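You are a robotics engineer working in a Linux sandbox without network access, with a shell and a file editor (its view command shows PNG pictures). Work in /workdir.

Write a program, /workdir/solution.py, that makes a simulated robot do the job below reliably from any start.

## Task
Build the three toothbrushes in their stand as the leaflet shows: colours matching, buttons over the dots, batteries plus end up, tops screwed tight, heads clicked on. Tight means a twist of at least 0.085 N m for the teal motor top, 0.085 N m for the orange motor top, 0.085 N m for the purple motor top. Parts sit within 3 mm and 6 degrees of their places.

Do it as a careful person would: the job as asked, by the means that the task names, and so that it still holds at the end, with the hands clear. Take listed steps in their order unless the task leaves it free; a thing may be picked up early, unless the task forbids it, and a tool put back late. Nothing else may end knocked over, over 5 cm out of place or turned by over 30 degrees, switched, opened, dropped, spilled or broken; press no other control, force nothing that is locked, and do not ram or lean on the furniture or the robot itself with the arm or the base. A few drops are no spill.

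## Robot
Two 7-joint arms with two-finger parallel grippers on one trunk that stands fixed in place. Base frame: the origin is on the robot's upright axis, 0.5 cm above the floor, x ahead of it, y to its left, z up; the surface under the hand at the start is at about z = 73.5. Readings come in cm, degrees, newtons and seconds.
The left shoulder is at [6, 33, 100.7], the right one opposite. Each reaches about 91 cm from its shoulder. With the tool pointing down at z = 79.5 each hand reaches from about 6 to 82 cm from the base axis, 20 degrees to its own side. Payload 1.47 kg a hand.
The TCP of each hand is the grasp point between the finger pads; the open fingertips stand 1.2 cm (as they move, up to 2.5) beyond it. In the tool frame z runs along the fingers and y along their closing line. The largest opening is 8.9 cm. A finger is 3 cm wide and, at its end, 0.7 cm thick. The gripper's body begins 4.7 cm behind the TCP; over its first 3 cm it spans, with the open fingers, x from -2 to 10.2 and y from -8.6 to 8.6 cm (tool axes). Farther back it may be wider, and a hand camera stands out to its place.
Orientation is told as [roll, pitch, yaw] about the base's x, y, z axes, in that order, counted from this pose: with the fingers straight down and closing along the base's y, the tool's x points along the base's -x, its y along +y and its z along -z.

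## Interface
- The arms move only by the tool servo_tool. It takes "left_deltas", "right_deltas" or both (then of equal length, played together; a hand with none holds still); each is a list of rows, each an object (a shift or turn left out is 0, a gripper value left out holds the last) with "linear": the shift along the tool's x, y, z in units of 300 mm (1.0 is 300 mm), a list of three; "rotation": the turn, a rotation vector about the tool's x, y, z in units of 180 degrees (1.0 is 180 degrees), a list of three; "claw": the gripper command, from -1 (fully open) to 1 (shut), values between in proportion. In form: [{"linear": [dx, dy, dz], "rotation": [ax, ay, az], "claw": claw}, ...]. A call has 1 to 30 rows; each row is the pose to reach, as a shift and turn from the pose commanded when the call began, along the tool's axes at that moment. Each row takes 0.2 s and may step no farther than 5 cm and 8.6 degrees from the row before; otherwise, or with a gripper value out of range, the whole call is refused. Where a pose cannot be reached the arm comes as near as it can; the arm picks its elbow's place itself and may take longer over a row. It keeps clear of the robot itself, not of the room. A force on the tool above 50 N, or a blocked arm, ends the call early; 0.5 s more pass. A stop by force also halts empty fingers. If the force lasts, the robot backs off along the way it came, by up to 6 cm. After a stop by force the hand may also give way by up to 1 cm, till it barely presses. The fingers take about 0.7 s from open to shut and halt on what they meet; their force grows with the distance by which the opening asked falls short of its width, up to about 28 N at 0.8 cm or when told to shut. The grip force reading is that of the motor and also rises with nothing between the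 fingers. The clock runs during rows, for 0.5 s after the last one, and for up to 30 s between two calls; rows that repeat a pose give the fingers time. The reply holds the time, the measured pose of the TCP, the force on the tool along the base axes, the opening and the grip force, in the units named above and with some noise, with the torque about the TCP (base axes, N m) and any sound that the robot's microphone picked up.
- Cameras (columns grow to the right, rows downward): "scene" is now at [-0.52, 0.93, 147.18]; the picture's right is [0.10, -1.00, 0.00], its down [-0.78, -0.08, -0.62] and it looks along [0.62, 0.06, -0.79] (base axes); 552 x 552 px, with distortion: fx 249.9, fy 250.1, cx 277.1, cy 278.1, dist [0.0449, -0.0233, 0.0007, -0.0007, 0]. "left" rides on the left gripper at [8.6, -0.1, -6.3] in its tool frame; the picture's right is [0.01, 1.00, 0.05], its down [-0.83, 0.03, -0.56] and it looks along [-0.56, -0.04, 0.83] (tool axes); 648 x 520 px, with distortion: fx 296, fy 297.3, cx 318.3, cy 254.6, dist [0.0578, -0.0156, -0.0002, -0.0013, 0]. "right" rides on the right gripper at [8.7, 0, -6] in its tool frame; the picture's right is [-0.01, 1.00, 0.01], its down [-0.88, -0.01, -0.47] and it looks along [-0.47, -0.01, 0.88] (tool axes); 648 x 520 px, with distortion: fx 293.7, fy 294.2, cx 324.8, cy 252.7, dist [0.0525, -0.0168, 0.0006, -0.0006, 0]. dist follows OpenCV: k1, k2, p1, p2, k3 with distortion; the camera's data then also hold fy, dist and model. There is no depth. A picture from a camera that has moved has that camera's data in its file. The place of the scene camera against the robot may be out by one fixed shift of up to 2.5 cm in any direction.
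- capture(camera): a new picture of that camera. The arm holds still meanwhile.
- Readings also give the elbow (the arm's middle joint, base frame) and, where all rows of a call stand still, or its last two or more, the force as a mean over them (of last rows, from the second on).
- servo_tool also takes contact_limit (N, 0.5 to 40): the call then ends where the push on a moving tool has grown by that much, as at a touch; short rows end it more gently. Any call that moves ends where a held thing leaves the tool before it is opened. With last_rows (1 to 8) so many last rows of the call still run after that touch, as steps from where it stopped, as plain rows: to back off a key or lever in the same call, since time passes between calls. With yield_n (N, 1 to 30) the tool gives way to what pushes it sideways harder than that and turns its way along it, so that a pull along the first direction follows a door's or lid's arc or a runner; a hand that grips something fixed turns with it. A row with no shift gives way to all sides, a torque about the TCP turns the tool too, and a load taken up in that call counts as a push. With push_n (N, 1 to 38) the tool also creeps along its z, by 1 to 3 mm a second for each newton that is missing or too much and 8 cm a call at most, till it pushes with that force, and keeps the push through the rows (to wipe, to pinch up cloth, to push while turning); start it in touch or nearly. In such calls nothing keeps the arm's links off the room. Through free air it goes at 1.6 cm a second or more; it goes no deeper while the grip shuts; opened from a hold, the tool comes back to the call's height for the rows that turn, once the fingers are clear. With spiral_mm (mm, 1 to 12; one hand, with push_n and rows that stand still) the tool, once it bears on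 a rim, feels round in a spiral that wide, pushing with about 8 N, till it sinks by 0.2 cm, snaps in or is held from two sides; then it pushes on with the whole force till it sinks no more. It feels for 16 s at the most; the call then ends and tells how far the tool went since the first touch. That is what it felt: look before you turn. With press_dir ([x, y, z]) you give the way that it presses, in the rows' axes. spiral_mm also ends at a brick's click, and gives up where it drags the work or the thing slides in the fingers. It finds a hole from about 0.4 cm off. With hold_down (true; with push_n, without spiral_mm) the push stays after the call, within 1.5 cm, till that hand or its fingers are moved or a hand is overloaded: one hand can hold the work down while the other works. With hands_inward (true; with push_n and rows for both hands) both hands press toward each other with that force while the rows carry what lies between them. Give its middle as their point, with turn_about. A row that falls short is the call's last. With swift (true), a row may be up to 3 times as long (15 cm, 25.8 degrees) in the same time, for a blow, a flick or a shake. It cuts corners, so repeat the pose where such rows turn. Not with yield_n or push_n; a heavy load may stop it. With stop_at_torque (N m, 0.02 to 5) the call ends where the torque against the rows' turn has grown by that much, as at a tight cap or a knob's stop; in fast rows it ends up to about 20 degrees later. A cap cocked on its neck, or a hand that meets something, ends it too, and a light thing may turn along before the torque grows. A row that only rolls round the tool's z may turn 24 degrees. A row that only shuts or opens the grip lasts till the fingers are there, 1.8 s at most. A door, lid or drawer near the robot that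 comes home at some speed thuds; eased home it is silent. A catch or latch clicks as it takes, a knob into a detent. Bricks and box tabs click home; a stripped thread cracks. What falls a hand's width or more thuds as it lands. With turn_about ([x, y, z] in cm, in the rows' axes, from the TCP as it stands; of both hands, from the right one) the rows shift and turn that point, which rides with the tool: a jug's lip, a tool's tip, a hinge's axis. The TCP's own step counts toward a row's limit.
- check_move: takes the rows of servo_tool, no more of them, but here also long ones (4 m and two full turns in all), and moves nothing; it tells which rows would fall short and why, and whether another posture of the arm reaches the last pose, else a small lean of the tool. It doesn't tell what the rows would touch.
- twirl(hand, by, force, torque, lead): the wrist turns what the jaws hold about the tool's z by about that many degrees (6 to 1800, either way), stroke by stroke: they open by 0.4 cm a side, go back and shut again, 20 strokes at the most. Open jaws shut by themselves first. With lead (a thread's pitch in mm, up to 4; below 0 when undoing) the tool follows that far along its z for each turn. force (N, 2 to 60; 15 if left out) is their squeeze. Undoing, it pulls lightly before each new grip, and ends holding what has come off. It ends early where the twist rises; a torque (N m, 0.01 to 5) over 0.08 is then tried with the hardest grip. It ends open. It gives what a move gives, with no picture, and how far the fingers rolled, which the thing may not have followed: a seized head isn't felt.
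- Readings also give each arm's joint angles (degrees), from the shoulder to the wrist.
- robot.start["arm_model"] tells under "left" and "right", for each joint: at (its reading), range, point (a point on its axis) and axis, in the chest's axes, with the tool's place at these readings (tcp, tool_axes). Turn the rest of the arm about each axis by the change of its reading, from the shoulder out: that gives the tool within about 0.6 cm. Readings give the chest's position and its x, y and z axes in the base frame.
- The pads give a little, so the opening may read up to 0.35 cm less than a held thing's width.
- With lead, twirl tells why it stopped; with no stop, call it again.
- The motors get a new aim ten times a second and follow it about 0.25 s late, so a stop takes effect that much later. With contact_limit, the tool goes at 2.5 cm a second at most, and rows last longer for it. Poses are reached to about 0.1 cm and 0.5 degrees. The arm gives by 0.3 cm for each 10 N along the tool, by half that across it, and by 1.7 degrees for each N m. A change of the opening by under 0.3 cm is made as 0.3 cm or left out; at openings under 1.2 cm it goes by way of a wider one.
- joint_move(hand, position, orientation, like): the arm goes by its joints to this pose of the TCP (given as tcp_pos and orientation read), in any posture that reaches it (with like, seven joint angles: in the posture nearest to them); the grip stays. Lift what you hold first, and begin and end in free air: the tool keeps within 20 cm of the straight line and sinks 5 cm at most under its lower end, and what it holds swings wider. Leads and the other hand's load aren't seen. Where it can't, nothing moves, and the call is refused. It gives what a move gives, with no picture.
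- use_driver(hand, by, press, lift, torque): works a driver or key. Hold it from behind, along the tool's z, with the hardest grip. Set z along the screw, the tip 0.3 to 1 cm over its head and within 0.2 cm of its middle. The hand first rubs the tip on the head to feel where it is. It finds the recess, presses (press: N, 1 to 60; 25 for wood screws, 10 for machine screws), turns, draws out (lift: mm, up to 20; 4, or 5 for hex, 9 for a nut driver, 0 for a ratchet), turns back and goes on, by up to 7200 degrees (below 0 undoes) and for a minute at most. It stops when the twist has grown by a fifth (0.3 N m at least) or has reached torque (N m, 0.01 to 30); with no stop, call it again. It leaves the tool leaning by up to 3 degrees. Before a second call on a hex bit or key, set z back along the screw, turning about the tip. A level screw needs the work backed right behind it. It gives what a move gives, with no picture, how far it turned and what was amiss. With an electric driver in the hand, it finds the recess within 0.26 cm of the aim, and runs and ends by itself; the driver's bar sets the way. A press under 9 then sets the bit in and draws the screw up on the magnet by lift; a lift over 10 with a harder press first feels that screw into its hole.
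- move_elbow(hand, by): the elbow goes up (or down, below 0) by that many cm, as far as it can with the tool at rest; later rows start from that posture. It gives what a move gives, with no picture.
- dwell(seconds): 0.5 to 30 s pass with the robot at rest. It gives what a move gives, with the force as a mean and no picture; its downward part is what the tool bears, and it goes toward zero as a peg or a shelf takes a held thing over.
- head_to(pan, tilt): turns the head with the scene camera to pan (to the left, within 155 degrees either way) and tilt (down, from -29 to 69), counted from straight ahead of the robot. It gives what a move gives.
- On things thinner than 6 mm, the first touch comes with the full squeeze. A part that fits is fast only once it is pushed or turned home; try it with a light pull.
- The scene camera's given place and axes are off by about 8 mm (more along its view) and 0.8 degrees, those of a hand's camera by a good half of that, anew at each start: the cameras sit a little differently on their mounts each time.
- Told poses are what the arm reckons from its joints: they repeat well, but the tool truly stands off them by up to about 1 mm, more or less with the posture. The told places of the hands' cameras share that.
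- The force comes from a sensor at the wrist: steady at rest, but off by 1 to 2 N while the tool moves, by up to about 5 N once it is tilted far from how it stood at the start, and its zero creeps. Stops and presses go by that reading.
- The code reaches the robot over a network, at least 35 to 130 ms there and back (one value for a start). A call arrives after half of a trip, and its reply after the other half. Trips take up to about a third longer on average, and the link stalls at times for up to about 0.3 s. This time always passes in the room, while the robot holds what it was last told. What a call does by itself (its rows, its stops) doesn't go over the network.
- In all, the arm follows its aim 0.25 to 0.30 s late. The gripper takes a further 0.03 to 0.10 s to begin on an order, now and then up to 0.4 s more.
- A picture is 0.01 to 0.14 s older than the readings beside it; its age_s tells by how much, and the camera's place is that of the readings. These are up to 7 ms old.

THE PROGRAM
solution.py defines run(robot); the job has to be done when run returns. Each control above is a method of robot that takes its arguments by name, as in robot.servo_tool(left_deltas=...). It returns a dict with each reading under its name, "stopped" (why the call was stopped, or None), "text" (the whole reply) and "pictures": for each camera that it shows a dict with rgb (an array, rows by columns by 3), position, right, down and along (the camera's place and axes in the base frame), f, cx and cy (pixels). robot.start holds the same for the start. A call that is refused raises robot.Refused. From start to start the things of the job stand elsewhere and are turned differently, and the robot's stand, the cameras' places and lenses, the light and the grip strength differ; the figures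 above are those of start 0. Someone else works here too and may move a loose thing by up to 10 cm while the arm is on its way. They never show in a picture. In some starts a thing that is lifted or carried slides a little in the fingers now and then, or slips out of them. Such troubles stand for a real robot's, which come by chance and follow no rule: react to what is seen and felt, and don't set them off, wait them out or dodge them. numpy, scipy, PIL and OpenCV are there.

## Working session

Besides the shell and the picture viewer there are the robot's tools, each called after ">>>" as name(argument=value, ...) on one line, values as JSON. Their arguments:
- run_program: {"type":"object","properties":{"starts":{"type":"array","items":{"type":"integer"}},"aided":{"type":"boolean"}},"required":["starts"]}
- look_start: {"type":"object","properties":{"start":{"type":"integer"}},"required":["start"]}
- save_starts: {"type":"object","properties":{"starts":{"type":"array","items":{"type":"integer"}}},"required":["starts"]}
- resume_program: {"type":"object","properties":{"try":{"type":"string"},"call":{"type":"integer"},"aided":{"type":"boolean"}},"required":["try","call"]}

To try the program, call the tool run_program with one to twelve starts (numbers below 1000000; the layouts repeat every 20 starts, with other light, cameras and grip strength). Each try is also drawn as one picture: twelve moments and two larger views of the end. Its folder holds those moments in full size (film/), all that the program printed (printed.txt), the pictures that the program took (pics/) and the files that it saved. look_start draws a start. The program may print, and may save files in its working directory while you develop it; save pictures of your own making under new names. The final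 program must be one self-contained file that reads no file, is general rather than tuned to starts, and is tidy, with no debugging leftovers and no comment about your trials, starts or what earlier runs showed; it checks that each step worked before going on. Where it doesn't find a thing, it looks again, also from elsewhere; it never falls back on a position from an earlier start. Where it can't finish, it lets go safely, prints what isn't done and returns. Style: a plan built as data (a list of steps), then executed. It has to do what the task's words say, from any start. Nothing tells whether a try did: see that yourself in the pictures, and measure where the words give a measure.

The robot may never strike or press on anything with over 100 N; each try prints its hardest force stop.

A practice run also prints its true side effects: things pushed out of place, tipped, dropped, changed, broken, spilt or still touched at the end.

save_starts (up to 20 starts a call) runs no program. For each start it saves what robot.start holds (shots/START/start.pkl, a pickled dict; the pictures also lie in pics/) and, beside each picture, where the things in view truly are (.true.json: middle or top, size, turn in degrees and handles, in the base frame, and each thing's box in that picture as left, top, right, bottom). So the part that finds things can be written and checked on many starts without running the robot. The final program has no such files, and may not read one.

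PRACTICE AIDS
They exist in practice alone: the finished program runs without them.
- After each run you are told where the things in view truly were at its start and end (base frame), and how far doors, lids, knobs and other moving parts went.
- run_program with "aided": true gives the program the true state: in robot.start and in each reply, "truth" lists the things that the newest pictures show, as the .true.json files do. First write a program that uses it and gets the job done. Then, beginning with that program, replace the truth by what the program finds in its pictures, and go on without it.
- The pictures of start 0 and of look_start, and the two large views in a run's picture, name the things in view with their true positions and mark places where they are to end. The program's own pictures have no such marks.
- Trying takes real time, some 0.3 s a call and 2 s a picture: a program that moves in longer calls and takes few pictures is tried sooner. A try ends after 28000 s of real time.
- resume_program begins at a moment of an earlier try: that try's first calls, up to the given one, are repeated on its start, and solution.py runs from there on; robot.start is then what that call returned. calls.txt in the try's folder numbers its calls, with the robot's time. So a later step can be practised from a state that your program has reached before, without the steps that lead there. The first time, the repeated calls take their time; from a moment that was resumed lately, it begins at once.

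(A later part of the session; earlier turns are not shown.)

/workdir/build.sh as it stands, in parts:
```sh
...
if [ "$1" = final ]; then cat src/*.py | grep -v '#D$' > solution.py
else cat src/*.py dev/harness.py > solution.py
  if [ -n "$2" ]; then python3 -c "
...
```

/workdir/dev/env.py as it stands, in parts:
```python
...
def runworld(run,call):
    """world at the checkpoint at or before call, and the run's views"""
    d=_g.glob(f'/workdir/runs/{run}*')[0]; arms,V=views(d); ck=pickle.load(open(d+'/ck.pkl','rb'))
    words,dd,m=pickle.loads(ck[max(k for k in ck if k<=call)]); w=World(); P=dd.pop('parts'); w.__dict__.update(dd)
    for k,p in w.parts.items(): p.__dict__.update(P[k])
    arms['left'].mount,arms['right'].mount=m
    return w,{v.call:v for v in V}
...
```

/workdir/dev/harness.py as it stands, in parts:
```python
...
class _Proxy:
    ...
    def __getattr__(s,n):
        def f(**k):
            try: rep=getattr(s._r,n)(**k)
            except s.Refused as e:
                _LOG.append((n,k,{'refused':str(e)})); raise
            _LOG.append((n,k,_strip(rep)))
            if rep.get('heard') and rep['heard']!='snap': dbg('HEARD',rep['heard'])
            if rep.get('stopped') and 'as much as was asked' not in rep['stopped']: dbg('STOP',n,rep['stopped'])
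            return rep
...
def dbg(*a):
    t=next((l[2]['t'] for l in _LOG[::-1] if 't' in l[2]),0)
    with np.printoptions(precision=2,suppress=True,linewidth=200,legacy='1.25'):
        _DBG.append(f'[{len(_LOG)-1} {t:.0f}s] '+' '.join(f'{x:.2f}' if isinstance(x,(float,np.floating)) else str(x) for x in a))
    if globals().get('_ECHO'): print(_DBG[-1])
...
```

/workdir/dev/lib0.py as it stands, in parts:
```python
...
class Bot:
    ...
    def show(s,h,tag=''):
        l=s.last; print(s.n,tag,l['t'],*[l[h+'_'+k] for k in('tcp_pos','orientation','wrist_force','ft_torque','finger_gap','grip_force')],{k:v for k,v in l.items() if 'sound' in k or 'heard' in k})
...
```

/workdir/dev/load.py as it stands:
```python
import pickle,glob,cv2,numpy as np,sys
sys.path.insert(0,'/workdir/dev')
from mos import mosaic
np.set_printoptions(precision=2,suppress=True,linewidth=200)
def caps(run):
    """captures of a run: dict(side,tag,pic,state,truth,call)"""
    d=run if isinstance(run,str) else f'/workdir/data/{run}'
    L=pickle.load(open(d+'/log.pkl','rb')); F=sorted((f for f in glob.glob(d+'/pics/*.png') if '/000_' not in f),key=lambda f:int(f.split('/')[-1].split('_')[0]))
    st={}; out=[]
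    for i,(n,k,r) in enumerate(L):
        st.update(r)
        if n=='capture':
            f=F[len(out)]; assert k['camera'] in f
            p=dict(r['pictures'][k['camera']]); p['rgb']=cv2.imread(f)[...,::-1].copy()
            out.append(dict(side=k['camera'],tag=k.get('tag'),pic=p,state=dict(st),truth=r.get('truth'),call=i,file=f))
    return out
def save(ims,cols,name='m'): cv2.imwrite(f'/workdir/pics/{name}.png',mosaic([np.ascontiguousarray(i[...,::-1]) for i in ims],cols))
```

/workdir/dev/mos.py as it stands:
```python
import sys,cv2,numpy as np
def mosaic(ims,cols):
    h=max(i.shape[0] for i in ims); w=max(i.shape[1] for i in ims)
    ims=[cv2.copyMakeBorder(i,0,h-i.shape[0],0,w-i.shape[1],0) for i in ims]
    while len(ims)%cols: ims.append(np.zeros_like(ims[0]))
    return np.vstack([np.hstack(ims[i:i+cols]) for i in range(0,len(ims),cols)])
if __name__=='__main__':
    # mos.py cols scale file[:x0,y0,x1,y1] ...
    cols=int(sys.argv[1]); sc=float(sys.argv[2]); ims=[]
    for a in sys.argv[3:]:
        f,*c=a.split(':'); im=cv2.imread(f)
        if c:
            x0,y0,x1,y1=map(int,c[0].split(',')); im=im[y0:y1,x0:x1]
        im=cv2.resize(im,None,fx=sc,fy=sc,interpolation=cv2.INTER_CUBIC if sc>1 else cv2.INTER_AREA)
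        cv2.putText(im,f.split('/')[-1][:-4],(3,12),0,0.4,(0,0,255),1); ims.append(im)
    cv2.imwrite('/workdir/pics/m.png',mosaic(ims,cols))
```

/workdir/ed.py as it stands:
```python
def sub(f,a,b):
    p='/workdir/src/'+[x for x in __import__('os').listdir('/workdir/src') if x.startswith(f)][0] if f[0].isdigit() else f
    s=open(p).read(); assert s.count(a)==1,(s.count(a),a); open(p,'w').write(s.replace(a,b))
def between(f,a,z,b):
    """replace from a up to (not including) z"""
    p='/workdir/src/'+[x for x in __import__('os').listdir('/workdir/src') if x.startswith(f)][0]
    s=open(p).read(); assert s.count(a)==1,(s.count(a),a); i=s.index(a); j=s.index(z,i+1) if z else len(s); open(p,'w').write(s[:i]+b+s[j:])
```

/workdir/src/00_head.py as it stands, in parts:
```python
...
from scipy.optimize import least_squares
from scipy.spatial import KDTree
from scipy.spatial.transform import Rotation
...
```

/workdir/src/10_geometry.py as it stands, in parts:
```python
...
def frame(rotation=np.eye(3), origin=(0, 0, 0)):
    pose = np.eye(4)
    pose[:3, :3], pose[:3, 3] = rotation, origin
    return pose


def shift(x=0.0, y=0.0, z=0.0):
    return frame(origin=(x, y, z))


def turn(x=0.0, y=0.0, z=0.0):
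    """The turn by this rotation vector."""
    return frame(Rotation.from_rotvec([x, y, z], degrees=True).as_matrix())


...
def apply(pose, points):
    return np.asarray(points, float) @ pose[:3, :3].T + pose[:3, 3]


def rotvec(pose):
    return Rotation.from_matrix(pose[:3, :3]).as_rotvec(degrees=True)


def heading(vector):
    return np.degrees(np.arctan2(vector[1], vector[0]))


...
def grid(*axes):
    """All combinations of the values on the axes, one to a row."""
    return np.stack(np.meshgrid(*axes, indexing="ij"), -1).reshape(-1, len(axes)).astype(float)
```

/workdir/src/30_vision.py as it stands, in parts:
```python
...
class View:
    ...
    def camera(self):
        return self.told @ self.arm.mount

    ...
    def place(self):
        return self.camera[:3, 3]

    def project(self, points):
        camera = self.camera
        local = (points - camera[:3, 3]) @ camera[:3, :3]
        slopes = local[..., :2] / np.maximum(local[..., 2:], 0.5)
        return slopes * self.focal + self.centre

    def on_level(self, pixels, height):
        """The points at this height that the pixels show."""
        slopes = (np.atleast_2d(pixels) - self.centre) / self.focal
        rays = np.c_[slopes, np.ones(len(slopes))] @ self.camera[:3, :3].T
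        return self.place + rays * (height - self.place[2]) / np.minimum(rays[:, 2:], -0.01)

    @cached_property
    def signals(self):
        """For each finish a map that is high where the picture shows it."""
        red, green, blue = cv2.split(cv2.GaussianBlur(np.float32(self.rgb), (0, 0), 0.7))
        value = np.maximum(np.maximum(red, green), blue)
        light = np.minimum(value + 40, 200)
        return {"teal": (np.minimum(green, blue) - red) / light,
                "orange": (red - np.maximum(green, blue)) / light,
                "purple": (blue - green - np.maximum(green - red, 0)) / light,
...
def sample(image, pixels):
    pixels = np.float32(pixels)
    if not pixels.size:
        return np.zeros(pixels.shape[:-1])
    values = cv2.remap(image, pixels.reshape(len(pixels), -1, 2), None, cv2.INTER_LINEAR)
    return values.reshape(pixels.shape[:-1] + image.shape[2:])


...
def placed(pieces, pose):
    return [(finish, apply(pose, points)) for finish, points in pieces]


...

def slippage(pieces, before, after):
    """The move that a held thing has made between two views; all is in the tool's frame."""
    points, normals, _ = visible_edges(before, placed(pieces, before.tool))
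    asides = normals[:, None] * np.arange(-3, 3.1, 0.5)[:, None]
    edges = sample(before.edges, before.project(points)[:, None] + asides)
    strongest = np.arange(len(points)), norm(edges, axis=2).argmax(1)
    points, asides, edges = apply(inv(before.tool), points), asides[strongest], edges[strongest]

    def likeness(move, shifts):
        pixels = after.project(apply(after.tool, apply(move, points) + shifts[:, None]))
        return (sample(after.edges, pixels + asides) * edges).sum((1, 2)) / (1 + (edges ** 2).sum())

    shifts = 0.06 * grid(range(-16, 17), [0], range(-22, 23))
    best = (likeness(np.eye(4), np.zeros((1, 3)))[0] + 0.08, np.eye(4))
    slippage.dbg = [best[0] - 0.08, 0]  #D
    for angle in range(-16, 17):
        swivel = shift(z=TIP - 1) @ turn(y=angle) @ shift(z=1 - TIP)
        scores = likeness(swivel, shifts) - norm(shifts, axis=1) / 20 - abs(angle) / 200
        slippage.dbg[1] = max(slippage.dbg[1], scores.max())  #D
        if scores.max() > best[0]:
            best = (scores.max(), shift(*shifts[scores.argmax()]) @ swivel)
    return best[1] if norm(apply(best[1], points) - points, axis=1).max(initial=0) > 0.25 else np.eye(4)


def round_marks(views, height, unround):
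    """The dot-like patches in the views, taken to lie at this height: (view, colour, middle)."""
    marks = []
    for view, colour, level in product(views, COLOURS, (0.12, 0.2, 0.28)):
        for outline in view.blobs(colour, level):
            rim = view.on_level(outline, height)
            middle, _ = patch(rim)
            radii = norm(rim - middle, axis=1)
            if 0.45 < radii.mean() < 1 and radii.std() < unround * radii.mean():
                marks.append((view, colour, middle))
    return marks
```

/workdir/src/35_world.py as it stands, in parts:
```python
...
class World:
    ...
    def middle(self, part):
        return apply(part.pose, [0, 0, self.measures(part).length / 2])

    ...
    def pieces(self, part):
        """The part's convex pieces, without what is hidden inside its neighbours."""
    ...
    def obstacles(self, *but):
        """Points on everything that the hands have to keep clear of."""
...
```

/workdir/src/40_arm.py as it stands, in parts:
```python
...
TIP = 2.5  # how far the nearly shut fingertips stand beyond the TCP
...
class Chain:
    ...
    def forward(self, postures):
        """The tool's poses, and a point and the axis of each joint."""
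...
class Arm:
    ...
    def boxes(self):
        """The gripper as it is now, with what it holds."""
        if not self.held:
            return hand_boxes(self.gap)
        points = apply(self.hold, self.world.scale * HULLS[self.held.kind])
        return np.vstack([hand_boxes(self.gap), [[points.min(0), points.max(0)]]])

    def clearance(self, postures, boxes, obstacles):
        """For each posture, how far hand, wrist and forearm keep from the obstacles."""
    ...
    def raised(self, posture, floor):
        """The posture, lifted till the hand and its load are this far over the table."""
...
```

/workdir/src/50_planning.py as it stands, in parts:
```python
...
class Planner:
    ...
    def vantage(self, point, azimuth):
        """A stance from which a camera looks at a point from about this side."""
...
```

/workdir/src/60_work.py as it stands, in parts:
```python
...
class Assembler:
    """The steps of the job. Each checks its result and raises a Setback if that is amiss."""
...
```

View /workdir/runs/022_start10/film.png

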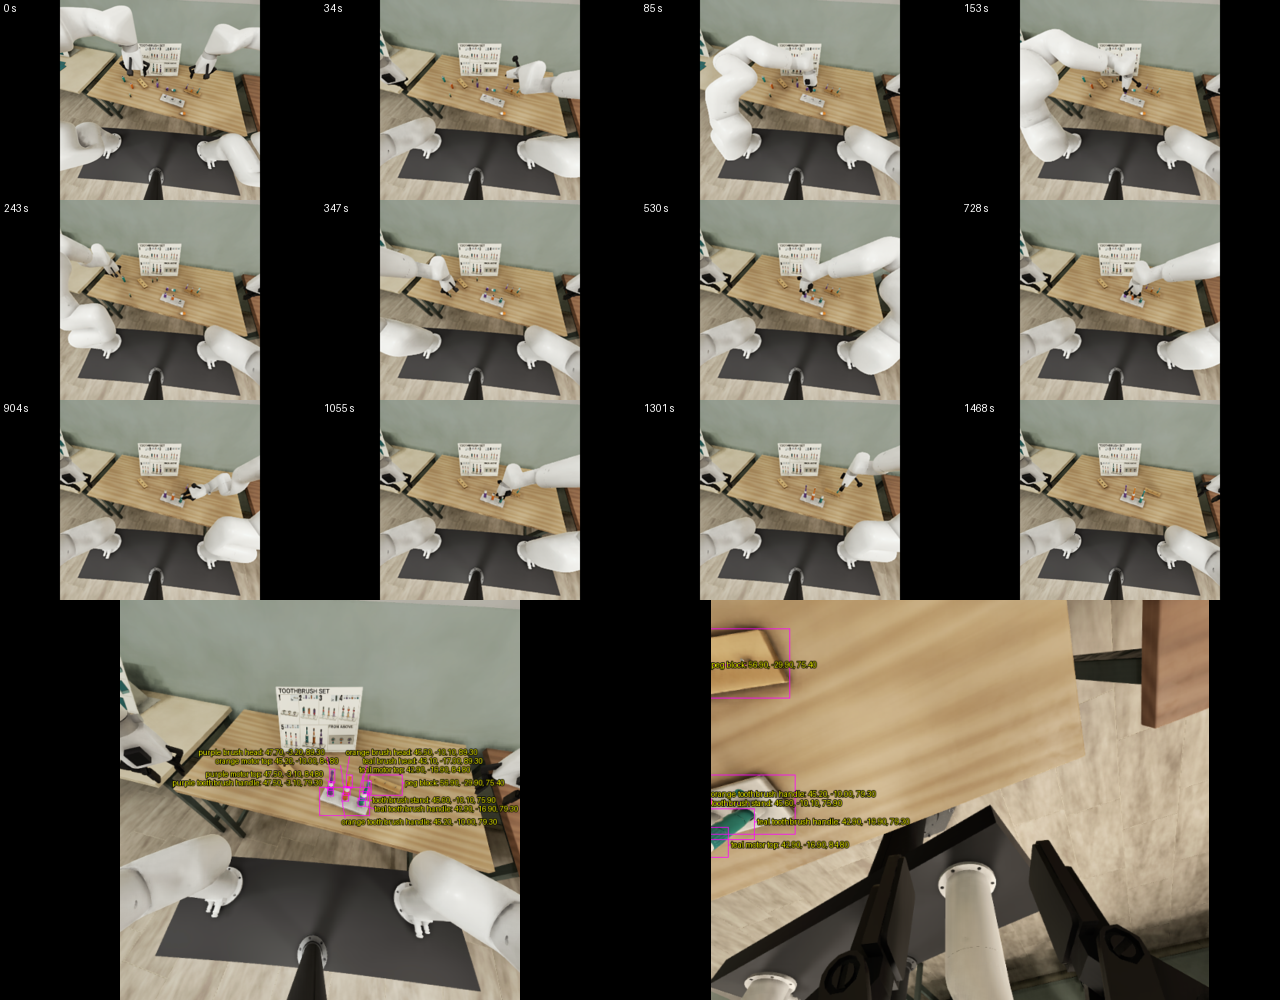

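```bash
cd /workdir && cat > dg <<'E'
#!/bin/bash
# dg run from to
awk -v a=$2 -v b=$3 '{n=substr($1,2)+0; if(n>=a&&n<=b)print}' /workdir/runs/$1*/dbg.txt | grep -v -E "\] (turn|stand) " | sed "s/ brush's//" | cut -c1-${4:-190}
E
chmod +x dg; ./dg 022_start10 535 560; echo; ./dg 022_start7 415 437; echo; ./dg 022_start10 710 740; ./dg 022_start10 790 835; echo; ./dg 022_start19 238 275
```

```text
[535 845s] confirm orange handle 2 0.82 moved [ 0.11 -0.04 -0.  ] [-0.64 -1.09  2.38] ERR[ 0.01  0.01 -0.15] yaw -1.3 tilt 3.1/0
[535 845s] front orange handle True ERR[ 0.01  0.01 -0.14] yaw -1.6 tilt 3.1/0
[535 845s] inspect orange handle [-0.05 -0.22 -0.13] [-3.07  0.02 -1.  ]
[535 845s] == set the teal top on cpu 94
[541 858s] confirm teal top 2 0.95 moved [ 0.04 -0.04 -0.02] [ 0.  -0.   0.1] ERR[ 0.   -0.12 -0.03] tilt 98.3/99
[541 858s] route teal top [(0.5, 'right', 65, True, array([ 42.83, -16.94]))]
[546 866s] confirm teal top 1 0.92 moved [-0.07 -0.05  0.  ] [ 0.   -0.   -0.66] ERR[-0.04 -0.18 -0.03] tilt 98.3/99
[549 871s] gap teal top 2.48 2.47 27.80 [0.8, 0.6, 0.9]
[551 872s] gripped ERR[-0.06 -0.18  0.01] tilt 98.4/99
[557 882s] hold teal top [0.32 0.36] [0. 0. 0.] 0.00 before ERR[ 0.05 -0.04 -0.22] tilt 0.0/0 after ERR[ 0.05 -0.04 -0.22] tilt 0.0/0
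[557 882s] confirm teal handle 1 0.49 moved [0.08 0.27 0.  ] [-0.32  0.16  0.17] ERR[-0.04  0.27 -0.01] yaw -0.7 tilt 1.2/0
[559 887s] lowered teal top [0.09 0.04 0.84] [-0.5, -2.1, 1.3] ERR[ 0.02  0.   -0.21] tilt 0.0/0
[560 904s] SPIRAL teal top [ 0.14 -0.2   0.78] [-1.2, -1.3, 7.6]
[560 904s] SETBACK the teal top did not go down to its place

[416 669s] confirm orange top 2 0.93 moved [-0.02 -0.05 -0.  ] [ 0.    0.   -0.08] ERR[ 0.09 -0.    0.01] tilt 98.3/99
[416 669s] route orange top [(0.5, 'left', 65, True, array([57.55,  1.82]))]
[423 680s] confirm orange top 1 0.93 moved [0.04 0.06 0.  ] [ 0.   -0.   -0.19] ERR[0.12 0.06 0.01] tilt 98.3/99
[426 685s] gap orange top 2.48 2.49 28.50 [0.2, 0.1, -0.5]
[428 686s] gripped ERR[0.   0.04 0.02] tilt 98.3/99
[434 695s] hold orange top [0.33 0.39] [0. 0. 0.] 0.00 before ERR[-0.06 -0.   -0.07] tilt 0.2/0 after ERR[-0.06 -0.   -0.07] tilt 0.2/0
[434 695s] confirm orange handle 1 0.70 moved [0.29 0.07 0.  ] [-0.12  0.36  0.04] ERR[ 0.37 -0.01  0.01] yaw -0.3 tilt 0.3/0
[436 700s] lowered orange top [ 0.03 -0.01  0.92] [-0.6, 0.2, 0.9] ERR[-0.09 -0.   -0.11] tilt 0.4/0
[437 717s] SPIRAL orange top [ 0.   -0.1   0.73] [-0.8, 0.1, 7.4]
[437 717s] SETBACK the orange top did not go down to its place

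[710 1144s] confirm purple head 2 0.97 moved [-0.01  0.01 -0.03] [0.   0.   2.61] ERR[ 0.01  0.01 -0.05] yaw 2.1 tilt 0.0/0
[710 1144s] front purple head True ERR[ 0.01  0.01 -0.05] yaw 2.3 tilt 0.0/0
[710 1144s] route purple head [(0.5, 'right', 0, True, array([47.63, -3.2 ]))]
[716 1152s] confirm purple head 1 0.94 moved [ 0.01 -0.01  0.  ] [ 0.  0. -0.] ERR[ 0.02 -0.01 -0.05] yaw 2.3 tilt 0.0/0
[719 1157s] gap purple head 1.08 1.16 28.30 [0.1, -0.3, 1.0]
[721 1158s] gripped ERR[-0.01 -0.01 -0.04] yaw 1.2 tilt 0.1/1
[726 1166s] hold purple head [0.84 0.84] [0. 0. 0.] 0.00 before ERR[ 0.08 -0.07 -0.06] yaw 1.3 tilt 0.1/0 after ERR[ 0.08 -0.07 -0.06] yaw 1.3 tilt 0.1/0
[726 1166s] confirm purple top 1 0.65 moved [-0.12  0.1  -0.  ] [-0.16 -0.12  0.24] ERR[-0.11  0.01 -0.05] tilt 0.1/0
[728 1170s] lowered purple head [0.07 0.04 1.  ] [0.0, -0.4, 1.8] ERR[ 0.09 -0.02  0.03] yaw 1.3 tilt 0.0/0
[729 1188s] SPIRAL purple head [-0.22  0.18  0.5 ] [0.1, -1.1, 9.3]
[730 1191s] pressed purple head True [ 0.03  0.36 -0.08] [-1.1, -3.4, 30.0]
[792 1310s] confirm teal head 1 0.95 moved [-0.01  0.03  0.  ] [0. 0. 0.] ERR[-0.06  0.05 -0.03] yaw 1.0 tilt 0.0/0
[795 1315s] gap teal head 1.08 1.16 27.90 [0.0, -0.4, 1.0]
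[797 1316s] gripped ERR[-0.05  0.05 -0.04] yaw 1.2 tilt 0.2/0
[802 1324s] hold teal head [0.87 0.87] [0. 0. 0.] 0.00 before ERR[0.02 0.01 0.01] yaw 1.2 tilt 0.0/0 after ERR[0.02 0.01 0.01] yaw 1.2 tilt 0.0/0
[802 1324s] confirm teal top 1 0.66 moved [-0.12  0.06 -0.  ] [-0.1  -0.11 -0.05] ERR[-0.06 -0.02 -0.05] tilt 0.1/0
[804 1329s] lowered teal head [0.09 0.06 1.02] [-0.2, -0.6, 1.6] ERR[ 0.05 -0.04 -0.05] yaw 1.2 tilt 0.0/0
[805 1346s] SPIRAL teal head [0.49 0.24 0.51] [-0.5, -0.7, 9.6]
[806 1349s] pressed teal head False [0.96 0.33 0.37] [-2.0, -2.4, 29.8]
[817 1367s] confirm teal head 2 0.86 moved [0.01 0.06 0.34] [ 0.38 -1.37 -1.06] ERR[-0.02 -0.01 -0.13] yaw -0.7 tilt 1.4/1
[817 1367s] front teal head True ERR[-0.02 -0.01 -0.12] yaw -1.0 tilt 1.4/1
[817 1367s] inspect teal head [0.06 0.   0.34] [-1.18 -0.79 -1.45]
[817 1367s] == click the teal head home cpu 134
[821 1372s] confirm teal head 1 0.70 moved [0.03 0.01 0.  ] [-0.23 -0.06 -2.  ] ERR[ 0.01  0.01 -0.12] yaw -3.0 tilt 1.4/1
[825 1381s] fingertips True [ 0.79  0.35 -0.52] [-0.1, -1.6, 38.0]
[835 1393s] confirm teal head 2 0.91 moved [ 0.01  0.02 -0.42] [-0.23  1.15  1.76] ERR[ 0.    0.05 -0.05] yaw -1.3 tilt 0.3/0
[835 1393s] front teal head True ERR[ 0.    0.04 -0.05] yaw -1.4 tilt 0.3/0
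[835 1393s] inspect teal head [ 0.1  -0.02 -0.08] [-0.32  0.02 -1.75]
[835 1393s] == see that the button of the purple handle is still over its dot cpu 137

[242 405s] confirm purple battery 2 0.81 moved [-0.02 -0.   -0.03] [0.   0.   5.93] ERR[ 0.03 -0.12 -0.02] tilt 0.0/0
[242 405s] route purple battery [(1.7, 'right', 30, True, array([78.78, -3.08]))]
[249 417s] confirm purple battery 1 0.41 moved [0.1  0.02 0.  ] [0. 0. 0.] ERR[ 0.12 -0.09 -0.02] tilt 0.0/0
[249 417s] SETBACK the purple battery has moved
[269 448s] confirm purple battery 2 0.81 moved [0.   0.02 0.02] [0.   0.   6.82] ERR[ 0.03 -0.1  -0.  ] tilt 0.0/0
[269 448s] route purple battery [(1.6, 'right', 30, True, array([78.82, -3.17]))]
[275 459s] confirm purple battery 1 0.41 moved [ 0.1 -0.   0. ] [ 0.  0. -0.] ERR[ 0.13 -0.1  -0.  ] tilt 0.0/0
[275 459s] SETBACK the purple battery has moved
```

```bash
cd /workdir && ./dg 022_start14 440 490; ./py - <<'E'
from env import *
np.set_printoptions(precision=1,suppress=True,linewidth=200)
L=pickle.load(open('/workdir/runs/022_start14/log.pkl','rb'))
for i in range(483,493):
    n,k,r=L[i]; print(i,n,{a:np.array(b) for a,b in k.items() if 'deltas' not in a},[r.get(h+'_'+x) for h in('left',) for x in('tcp_pos','orientation','joint angles')],r.get('refused'))
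print(L[487][2]['right_tcp_pos'],L[0][2]['arm_model']['left']['range'])
L=pickle.load(open('/workdir/runs/022_start7/log.pkl','rb'))
for i in range(850,858):
    n,k,r=L[i]; print(i,n,{a:np.array(b) for a,b in k.items() if 'deltas' not in a},[r.get(h+'_'+x) for h in('right',) for x in('tcp_pos','orientation','joint angles')],r.get('refused'))
# disturbances
for s in (7,10,14,19):
    L=pickle.load(open(f'/workdir/runs/022_start{s}/log.pkl','rb')); last={}
    for i,(n,k,r) in enumerate(L):
        for t in r.get('truth') or []:
            if t['name']=='toothbrush battery': continue
            c=np.array(t['centre']); o=last.get(t['name']); last[t['name']]=c
            if o is not None and norm(c-o)>0.8 and abs(c[2]-o[2])<0.3 and t['foot_top_z'][0]<76: print(s,i,t['name'],o,c)
E
```

```text
[444 689s] confirm orange top 2 0.93 moved [ 0.   -0.01  0.01] [ 0.   -0.   -0.04] ERR[0.16 0.21 0.11] tilt 98.3/99
[444 689s] route orange top [(5.2, 'right', 15, False, array([52.64, -8.  ]))]
[450 700s] confirm orange top 1 0.95 moved [-0.02 -0.03  0.  ] [ 0.   -0.    0.23] ERR[0.14 0.17 0.11] tilt 98.3/99
[453 705s] gap orange top 5.44 5.34 27.80 [0.2, 0.2, 0.0]
[455 706s] gripped ERR[0.17 0.2  0.11] tilt 98.1/99
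[461 712s] hold orange top [0.64 0.67] [0. 0. 0.] 0.00 before ERR[0.01 0.14 0.14] tilt 98.3/99 after ERR[0.01 0.14 0.14] tilt 98.3/99
[463 718s] lowered orange top [ 0.03 -0.03 -0.01] [0.6, 0.4, 1.2] ERR[0.13 0.18 0.1 ] tilt 98.3/99
[473 733s] confirm orange top 2 0.94 moved [0.01 0.21 0.  ] [ 0.   -0.    1.28] ERR[0.11 0.16 0.11] tilt 98.3/99
[473 733s] route orange top [(0.6, 'left', 75, True, array([ 67.46, -14.99]))]
[480 745s] confirm orange top 1 0.92 moved [-0.06 -0.15  0.  ] [-0.    0.    0.27] ERR[ 0.05 -0.01  0.11] tilt 98.3/99
[483 750s] gap orange top 2.44 2.48 28.20 [-1.4, -0.8, 0.4]
[485 751s] gripped ERR[-0.08 -0.06  0.17] tilt 98.4/98
[488 754s] SETBACK joint_move was refused: it found no way there; nothing moved
[490 756s] SETBACK joint_move was refused: it found no way there; nothing moved
483 servo_tool {} [[49.97, -8.06, 77.56], [0.0, -23.4, 1.5], [47.2, 33.0, -1.6, 109.9, -39.3, 26.0, -98.6]] None
484 dwell {'seconds': array(0.5)} [[49.97, -8.06, 77.56], [0.0, -23.4, 1.5], [47.1, 33.0, -1.6, 109.9, -39.3, 26.0, -98.6]] None
485 capture {'camera': array('left', dtype='<U4')} [None, None, None] None
486 servo_tool {} [[49.99, -7.96, 83.96], [0.0, -23.4, 1.5], [44.6, 25.4, 2.2, 110.3, -34.7, 33.0, -104.5]] None
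487 joint_move {'hand': array('left', dtype='<U4'), 'position': array([49.9, -7.9, 92.1]), 'orientation': array([ -0. , -23.4,   1.5]), 'like': array([  42.8,   17.9,    5.4,  107.3,  -28.9,   42.7, -111.5])} [[49.98, -7.93, 92.09], [0.0, -23.5, 1.5], [42.5, 17.9, 5.6, 107.3, -29.0, 42.7, -111.4]] None
488 joint_move {'hand': array('left', dtype='<U4'), 'position': array([ 66.3, -13.6,  90.7]), 'orientation': array([  0. ,  75. , 129.7]), 'like': array([ 28.8,  53. ,   0.5,  93. , -30. , -44. ,  16.4])} [None, None, None] it found no way there; nothing moved
489 servo_tool {} [[49.93, -7.91, 97.62], [0.0, -23.4, 1.6], [41.8, 14.3, 7.1, 103.2, -25.8, 49.9, -115.4]] None
490 joint_move {'hand': array('left', dtype='<U4'), 'position': array([64.5, -9.5, 86.9]), 'orientation': array([  15.,    0., -128.]), 'like': array([35.9, 45.5, -0. , 71.7,  0.8, 47.9, 87.4])} [None, None, None] it found no way there; nothing moved
491 servo_tool {} [[49.92, -7.92, 103.07], [0.0, -23.5, 1.5], [41.5, 12.2, 8.1, 97.2, -23.5, 57.5, -118.9]] None
492 joint_move {'hand': array('left', dtype='<U4'), 'position': array([69. , -6.7, 91.1]), 'orientation': array([ 13.1,  -7.4, -98.9]), 'like': array([ 31.7,  49.7,   0.2,  57.3,   1.7,  58.1, 113. ])} [None, None, None] it found no way there; nothing moved
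[34.02, -49.0, 101.68] [[-175.0, 175.0], [-116.0, 118.0], [-175.0, 175.0], [-3.0, 181.0], [-175.0, 175.0], [-95.0, 178.0], [-175.0, 175.0]]
850 capture {'camera': array('right', dtype='<U5')} [None, None, None] None
851 joint_move {'hand': array('right', dtype='<U5'), 'position': array([59.5, -2.8, 99.7]), 'orientation': array([  0. ,   0. , 179.8]), 'like': array([29.5, 28.9, -0. , 73. , -0. , 78.1, 29.6])} [[59.47, -2.74, 99.62], [0.0, -0.2, 179.8], [28.3, 28.9, 1.6, 73.0, -0.7, 78.2, 30.1]] None
852 dwell {'seconds': array(0.5)} [[59.49, -2.77, 99.64], [0.0, -0.1, 179.7], [28.3, 28.9, 1.6, 73.1, -0.7, 78.1, 30.2]] None
853 capture {'camera': array('right', dtype='<U5')} [None, None, None] None
854 servo_tool {} [[59.49, -2.77, 99.64], [0.0, -0.1, 179.7], [28.3, 28.9, 1.6, 73.0, -0.7, 78.1, 30.2]] None
855 servo_tool {} [[59.47, -2.77, 105.15], [0.0, -0.1, 179.7], [28.4, 30.4, 1.7, 61.6, -0.8, 88.1, 30.2]] None
856 servo_tool {} [[59.46, -2.78, 105.16], [0.0, -0.1, 179.7], [28.4, 30.4, 1.7, 61.6, -0.8, 88.1, 30.2]] None
857 joint_move {'hand': array('right', dtype='<U5'), 'position': array([64. , -4.8, 89.7]), 'orientation': array([  0. ,   0. , 124.1]), 'like': array([26. , 38.3, -0. , 74.3, -0. , 67.3, 81.9])} [[64.01, -4.76, 89.72], [0.1, 0.3, 124.0], [26.6, 38.5, -0.7, 74.1, 0.2, 67.5, 81.9]] None
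```

```bash
cd /workdir && ./py - <<'E'
from env import *
np.set_printoptions(precision=0,suppress=True,linewidth=220)
import glob
rows=[]
for f in sorted(glob.glob('/workdir/runs/0[12]*/log.pkl')):
    try: L=pickle.load(open(f,'rb'))
    except: continue
    st={}
    for i,e in enumerate(L):
        n,k,r=e[:3]
        if n=='joint_move' and 'like' in k:
            h=k['hand']; q=np.array(st[h+'_joint angles']); d=np.array(k['like'])-q
            if r.get('refused'): print(f[14:26],i,h,np.array(st[h+'_tcp_pos']),np.array(k['position']),q,d,r['refused'][:30])
            else: rows.append([*abs(d),st[h+'_grip_force']>15 and st[h+'_finger_gap']>0.6])
        st.update(r)
rows=np.array(rows); print(len(rows),rows.max(0),rows[rows[:,7]>0].max(0))
L=pickle.load(open('/workdir/runs/022_start14/log.pkl','rb'))
for i in (503,504): print(L[i][0],L[i][1])
E
tail -22 runs/022_start14/calls.txt | cut -c1-250
```

```text
475 737.7 s servo_tool
476 740.3 s joint_move
477 742.8 s joint_move
478 744.4 s joint_move
479 745.4 s dwell
480 745.5 s capture
481 746.3 s servo_tool
482 749.2 s servo_tool
483 750.2 s servo_tool
484 751.2 s dwell
485 751.3 s capture
486 753.3 s servo_tool
487 754.4 s joint_move
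488 756.2 s servo_tool
489 758.4 s servo_tool
490 760.6 s servo_tool
491 762.7 s servo_tool
492 764.9 s servo_tool
493 767.2 s servo_tool
494 768.6 s servo_tool
495 772.3 s joint_move
496 774.4 s joint_moveTraceback (most recent call last):
  File "<stdin>", line 10, in <module>
KeyError: slice(None, 3, None)
```

```bash
cd /workdir && ./py - <<'E'
from env import *
np.set_printoptions(precision=0,suppress=True,linewidth=220)
import glob
rows=[]
for f in sorted(glob.glob('/workdir/runs/02*/log.pkl')):
    L=pickle.load(open(f,'rb'))
    st={}
    for i,e in enumerate(L):
        n,k,r=e[:3]
        if n=='joint_move' and 'like' in k:
            h=k['hand']; q=np.array(st[h+'_joint angles']); d=np.array(k['like'])-q
            if r.get('refused'): print(f[14:26],i,h,np.array(st[h+'_tcp_pos']),np.array(k['position']),q,d,r['refused'][:30])
            else: rows.append([*abs(d),st[h+'_grip_force']>15 and st[h+'_finger_gap']>0.6])
        st.update(r)
rows=np.array(rows); print(len(rows),rows.max(0),rows[rows[:,7]>0].max(0)); H=rows[rows[:,7]>0]; print(H[np.argsort(-H[:,6])[:6]]); print(H[np.argsort(-H[:,5])[:6]])
L=pickle.load(open('/workdir/runs/022_start14/log.pkl','rb'))
for i in (503,504): print(L[i][0],L[i][1])
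E
```

```text
022_start14/ 488 left [50. -8. 92.] [ 66. -14.  91.] [  42.   18.    6.  107.  -29.   43. -111.] [-14.  35.  -5. -14.  -1. -87. 128.] it found no way there; nothing
022_start14/ 490 left [50. -8. 98.] [64. -9. 87.] [  42.   14.    7.  103.  -26.   50. -115.] [ -6.  31.  -7. -32.  27.  -2. 203.] it found no way there; nothing
022_start14/ 492 left [ 50.  -8. 103.] [69. -7. 91.] [  42.   12.    8.   97.  -24.   58. -119.] [-10.  37.  -8. -40.  25.   1. 232.] it found no way there; nothing
022_start14/ 494 left [ 50.  -8. 109.] [ 61. -11.  86.] [  41.   12.    9.   89.  -22.   66. -122.] [ -3.  30.  -9. -10.  22. -21. 182.] it found no way there; nothing
022_start14/ 496 left [ 50.  -8. 114.] [ 64. -11.  94.] [  42.   13.   10.   79.  -21.   75. -124.] [ -5.  32. -10. -17.  22. -16. 213.] it found no way there; nothing
022_start14/ 498 left [ 50.  -8. 120.] [63. -5. 91.] [  43.   17.   10.   64.  -22.   85. -127.] [-10.  10. -10.  39.  28. -65. 147.] it found no way there; nothing
022_start14/ 500 left [ 50.  -8. 125.] [64. -8. 92.] [  47.   28.   10.   36.  -24.  101. -132.] [-12.  11.  -9.  37.  25. -48. 278.] it found no way there; nothing
022_start14/ 502 left [ 50.  -8. 126.] [59. -7. 90.] [  49.   35.    8.   23.  -25.  106. -134.] [-11.   8.  -8.  43.  25. -36. 254.] it found no way there; nothing
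871 [131.  79.  78.  85.  78.  63. 273.   1.] [ 62.  65.   8.  82.  78.  63. 173.   1.]
[[ 26.  14.   1.   6.   0.   8. 173.   1.]
 [  5.  24.   0.  25.  23.  20. 172.   1.]
 [ 24.  21.   0.  13.   0.   8. 172.   1.]
 [ 23.  12.   3.  19.   2.   7. 166.   1.]
 [ 26.  11.   0.   4.   0.   7. 160.   1.]
 [ 21.  24.   2.  39.   2.  15. 157.   1.]]
[[  9.  10.   1.  36.  29.  63.  13.   1.]
 [  9.  10.   1.  36.  29.  63.  13.   1.]
 [  0.   7.   0.  30.  46.  54.  38.   1.]
 [  2.   7.   1.  29.  51.  54.  34.   1.]
 [ 35.  65.   0.  64.  60.  45. 102.   1.]
 [ 35.  64.   1.  61.  59.  44. 102.   1.]]
joint_move {'hand': 'left', 'position': [55.822657172236354, 26.581516688008772, 119.2219382127287], 'orientation': [-11.981622290308996, -8.125931571753451, 101.20911263574659], 'like': [9.53972182577636, 2.09653458394725, 3.9499449925604293, 80.12771075169947, -12.397907931239589, 90.07541639569888, -67.05473459935406]}
joint_move {'hand': 'left', 'position': [33.9835, 49.013, 101.7], 'orientation': [0.0, 0.0, -150.25511870305778], 'like': [-29.72055634844728, -30.606930832105498, -0.00011001487914213822, 136.95542150339892, 0.0041841375208236335, 73.65083279139775, -0.009469198708139864]}
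```

```bash
cd /workdir && cat >> dev/env.py <<'E'
def assembler(run,call):
    d=_g.glob(f'/workdir/runs/{run}*')[0]; L=pickle.load(open(d+'/log.pkl','rb')); st={}
    for e in L[:call+1]: st.update(e[2])
    class R: Refused=Exception; start=st
    A=Assembler(R); ck=pickle.load(open(d+'/ck.pkl','rb')); w=A.world
    words,dd,m=pickle.loads(ck[max(k for k in ck if k<=call)]); P=dd.pop('parts'); w.__dict__.update(dd)
    for k,p in w.parts.items(): p.__dict__.update(P[k])
    for a,x in zip(A.arms,m): a.mount=x
    return A,w,L
E
cat dev/load.py; ./py - <<'E'
from env import *
np.set_printoptions(precision=1,suppress=True,linewidth=220)
A,w,L=assembler('022_start7',853)
p=w.middle(w.parts['handle','purple']); arm,tool,post=A.planner.vantage(p,heading(-w.stand[:,1])-30)
print(arm.side,tool,post,arm.posture,arm.clearance([post,arm.posture],arm.boxes(),w.obstacles()))
for f in (8.7,13,17,22,28):
    e=[arm.raised(x,f) for x in(arm.posture,post)]; print(f,arm.chain.forward(np.array(e))[0][:,:3,3].ravel(),arm.clearance(np.linspace(*e,12),arm.boxes(),w.obstacles()))
E
```

```text
import pickle,glob,cv2,numpy as np,sys
sys.path.insert(0,'/workdir/dev')
from mos import mosaic
np.set_printoptions(precision=2,suppress=True,linewidth=200)
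def caps(run):
    """captures of a run: dict(side,tag,pic,state,truth,call)"""
    d=run if isinstance(run,str) else f'/workdir/data/{run}'
    L=pickle.load(open(d+'/log.pkl','rb')); F=sorted((f for f in glob.glob(d+'/pics/*.png') if '/000_' not in f),key=lambda f:int(f.split('/')[-1].split('_')[0]))
    st={}; out=[]
    for i,(n,k,r) in enumerate(L):
        st.update(r)
        if n=='capture':
            f=F[len(out)]; assert k['camera'] in f
            p=dict(r['pictures'][k['camera']]); p['rgb']=cv2.imread(f)[...,::-1].copy()
            out.append(dict(side=k['camera'],tag=k.get('tag'),pic=p,state=dict(st),truth=r.get('truth'),call=i,file=f))
    return out
def save(ims,cols,name='m'): cv2.imwrite(f'/workdir/pics/{name}.png',mosaic([np.ascontiguousarray(i[...,::-1]) for i in ims],cols))
right [[ 0.6 -0.8  0.  60.4]
 [-0.8 -0.6  0.   8.9]
 [ 0.   0.  -1.  92.4]
 [ 0.   0.   0.   1. ]] [37.6 50.6 -0.  49.1 -0.  80.3 89.9] [28.3 28.9  1.6 73.1 -0.7 78.1 30.2] [2.2 4.5]
8.7 [59.5 -2.8 99.6 60.4  8.9 92.4] [4.5 4.  3.6 3.6 3.1 1.9 0.9 0.2 0.1 0.9 1.8 2.2]
13 [59.5 -2.8 99.6 60.4  8.9 92.4] [4.5 4.  3.6 3.6 3.1 1.9 0.9 0.2 0.1 0.9 1.8 2.2]
17 [59.5 -2.8 99.6 60.4  8.9 93.5] [4.5 4.1 3.8 3.8 3.4 2.3 1.5 0.9 0.6 0.9 1.8 2.2]
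22 [59.5 -2.8 99.6 58.3  7.3 93.2] [4.5 4.1 3.7 3.5 3.6 2.7 1.8 0.9 0.  0.  0.  0. ]
28 [ 59.5  -2.8 104.5  50.7   1.4  87.3] [5.  5.  5.  4.  2.2 0.4 0.  0.  0.  0.  0.  0. ]
```

```bash
cd /workdir && python3 - <<'E'
from ed import *
sub('00','import KDTree','import ConvexHull, KDTree')
between('30','    def on_level(','    @cached_property','''    def rays(self, pixels):
        slopes = (np.atleast_2d(pixels) - self.centre) / self.focal
        return np.c_[slopes, np.ones(len(slopes))] @ self.camera[:3, :3].T

    def on_level(self, pixels, height):
        """The points at this height that the pixels show."""
        rays = self.rays(pixels)
        return self.place + rays * (height - self.place[2]) / np.minimum(rays[:, 2:], -0.01)

    def on_pieces(self, pixels, pieces):
        """The points on a thing that the pixels show, for those pixels that do show it."""
        rays, depths = self.rays(pixels), np.full(len(pixels), np.inf)
        for _, corners in pieces:
            faces = np.unique(ConvexHull(corners).equations.round(4), axis=0)
            slopes = rays @ faces[:, :3].T
            crossings = (0.1 - faces @ [*self.place, 1]) / slopes
            entry = np.where(slopes < 0, crossings, 0).max(1)
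            hit = entry < np.where(slopes > 0, crossings, np.inf).min(1)
            depths[hit] = np.minimum(depths, entry)[hit]
        return self.place + (rays * depths[:, None])[depths < np.inf]

''')
between('30','def slippage(','def round_marks(','''def slippage(pieces, before, after):
    """The move that a held thing has made between two views; all is in the tool's frame."""
    pixels = np.argwhere(before.open_area & (norm(before.edges, axis=2) > 0.25))[:, ::-1]
    points = before.on_pieces(pixels, placed(pieces, before.tool))
    points = points[::1 + len(points) // 500]
    edges, points = sample(before.edges, before.project(points)), apply(inv(before.tool), points)

    def likeness(move, shifts):
        pixels = after.project(apply(after.tool, apply(move, points) + shifts[:, None]))
        return (sample(after.edges, pixels) * edges).sum((1, 2)) / (1 + (edges ** 2).sum())

    shifts = 0.06 * grid(range(-16, 17), [0], range(-22, 23))
    best = (1.25 * likeness(np.eye(4), np.zeros((1, 3)))[0] + 0.05, np.eye(4))
    slippage.dbg = [(best[0] - 0.05) / 1.25, 0, 0]  #D
    for angle in range(-16, 17):
        swivel = shift(z=TIP - 1) @ turn(y=angle) @ shift(z=1 - TIP)
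        scores = likeness(swivel, shifts) - norm(shifts, axis=1) / 20 - abs(angle) / 200
        slippage.dbg[1] = max(slippage.dbg[1], scores.max())  #D
        slippage.dbg[2] = max(slippage.dbg[2], scores[(norm(shifts, axis=1) > 0.25) | (abs(angle) > 2)].max())  #D
        if scores.max() > best[0]:
            best = (scores.max(), shift(*shifts[scores.argmax()]) @ swivel)
    return best[1]


''')
sub('dev/harness.py',"_LOG.append((n,k,{'refused':str(e)})); raise","dbg('REFUSED',n,e,k.get('like') and np.array(k['like'])); raise")
E
cat > dev/holds.py <<'E'
from env import *
import re,time
def carries(run):
    d=_g.glob(f'/workdir/runs/{run}*')[0]; out=[]
    for l in open(d+'/dbg.txt'):
        m=re.match(r"\[(\d+) \d+s\] (\w+) (\w+)?(?: brush's (\w+))?",l)
        if m and m[2]=='gripped': a=int(m[1])
        if m and m[2] in('hold','SLID'): out.append((m[4],m[3],a,int(m[1])))
    return out
import glob as _g
def tp(v,kind,col,w):
    N={'handle':'{} toothbrush handle','battery':'toothbrush battery','top':'{} motor top','head':'{} brush head'}[kind].format(col)
    t=min([t for t in v.truth if t['name']==N],key=lambda t:norm(v.tool[:3,3]-t['centre']))
    R=turn(z=t['yaw'])@turn(y=t['tilt'] if t['tilt']>45 else 0)
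    return shift(*t['centre'])@R@shift(*-w.scale*np.array({'handle':[0,0,3.7],'battery':[0,0,2.5],'top':[0,0,2.7],'head':[0,-.25,3.43]}[kind]))
if __name__=='__main__':
  for run in sys.argv[1:]:
    w,V=runworld(run,80); o=[]
    for kind,col,a,b in carries(run):
        p=w.parts[kind,col]; pc=placed(w.pieces(p),inv(V[a].tool)@tp(V[a],kind,col,w))
        m=slippage(pc,V[a],V[b]); o.append(f'{kind[:3]}{b} {np.array(slippage.dbg)}'+('' if np.allclose(m,np.eye(4)) else f' SLID {m[:3,3]} {rotvec(m)[1]:.0f}'))
    print(run,'; '.join(o))
E
./py holds.py 022_start10 022_start7 022_start14 022_start19
```

```text
022_start10 han103 [0.59 0.61 0.57]; han138 [0.57 0.58 0.58]; han178 [0.52 0.61 0.57]; bat209 [0.77 0.82 0.79]; bat241 [0.8  0.82 0.78]; bat272 [0.6  0.74 0.72]; top311 [0.43 0.44 0.41]; top432 [0.44 0.44 0.4 ]; top557 [0.35 0.37 0.36]; top576 [0.41 0.41 0.39]; top604 [0.73 0.74 0.73]; hea726 [0.6  0.6  0.59]; hea767 [0.64 0.64 0.62]; hea802 [0.71 0.73 0.71]
022_start7 han102 [0.66 0.71 0.69]; han140 [0.52 0.52 0.5 ]; han177 [0.5  0.5  0.48]; bat209 [0.47 0.67 0.67] SLID [ 0.15  0.   -0.18] -1; bat240 [0.67 0.75 0.75]; bat271 [0.75 0.78 0.75]; top307 [0.4  0.41 0.39]; top434 [0.35 0.37 0.37]; top450 [0.23 0.3  0.3 ]; top484 [0.58 0.64 0.59]; top592 [0.49 0.49 0.49]; hea720 [0.35 0.35 0.34]; hea746 [0.43 0.6  0.59] SLID [-0.18  0.    0.06] 0; hea803 [0.59 0.65 0.62]; hea840 [0.52 0.53 0.52]
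022_start14 han103 [0.4  0.41 0.4 ]; han134 [0.55 0.55 0.51]; han172 [0.7  0.7  0.68]; han207 [0.7  0.72 0.69]; bat239 [0.7  0.7  0.61]; bat271 [0.6  0.61 0.59]; bat303 [0.68 0.68 0.64]; top337 [0.5  0.51 0.49]; top461 [0.47 0.5  0.48]
022_start19 han105 [0.68 0.81 0.73]; han139 [0.79 0.79 0.75]; han178 [0.56 0.56 0.51]; han221 [0.62 0.67 0.64]
```

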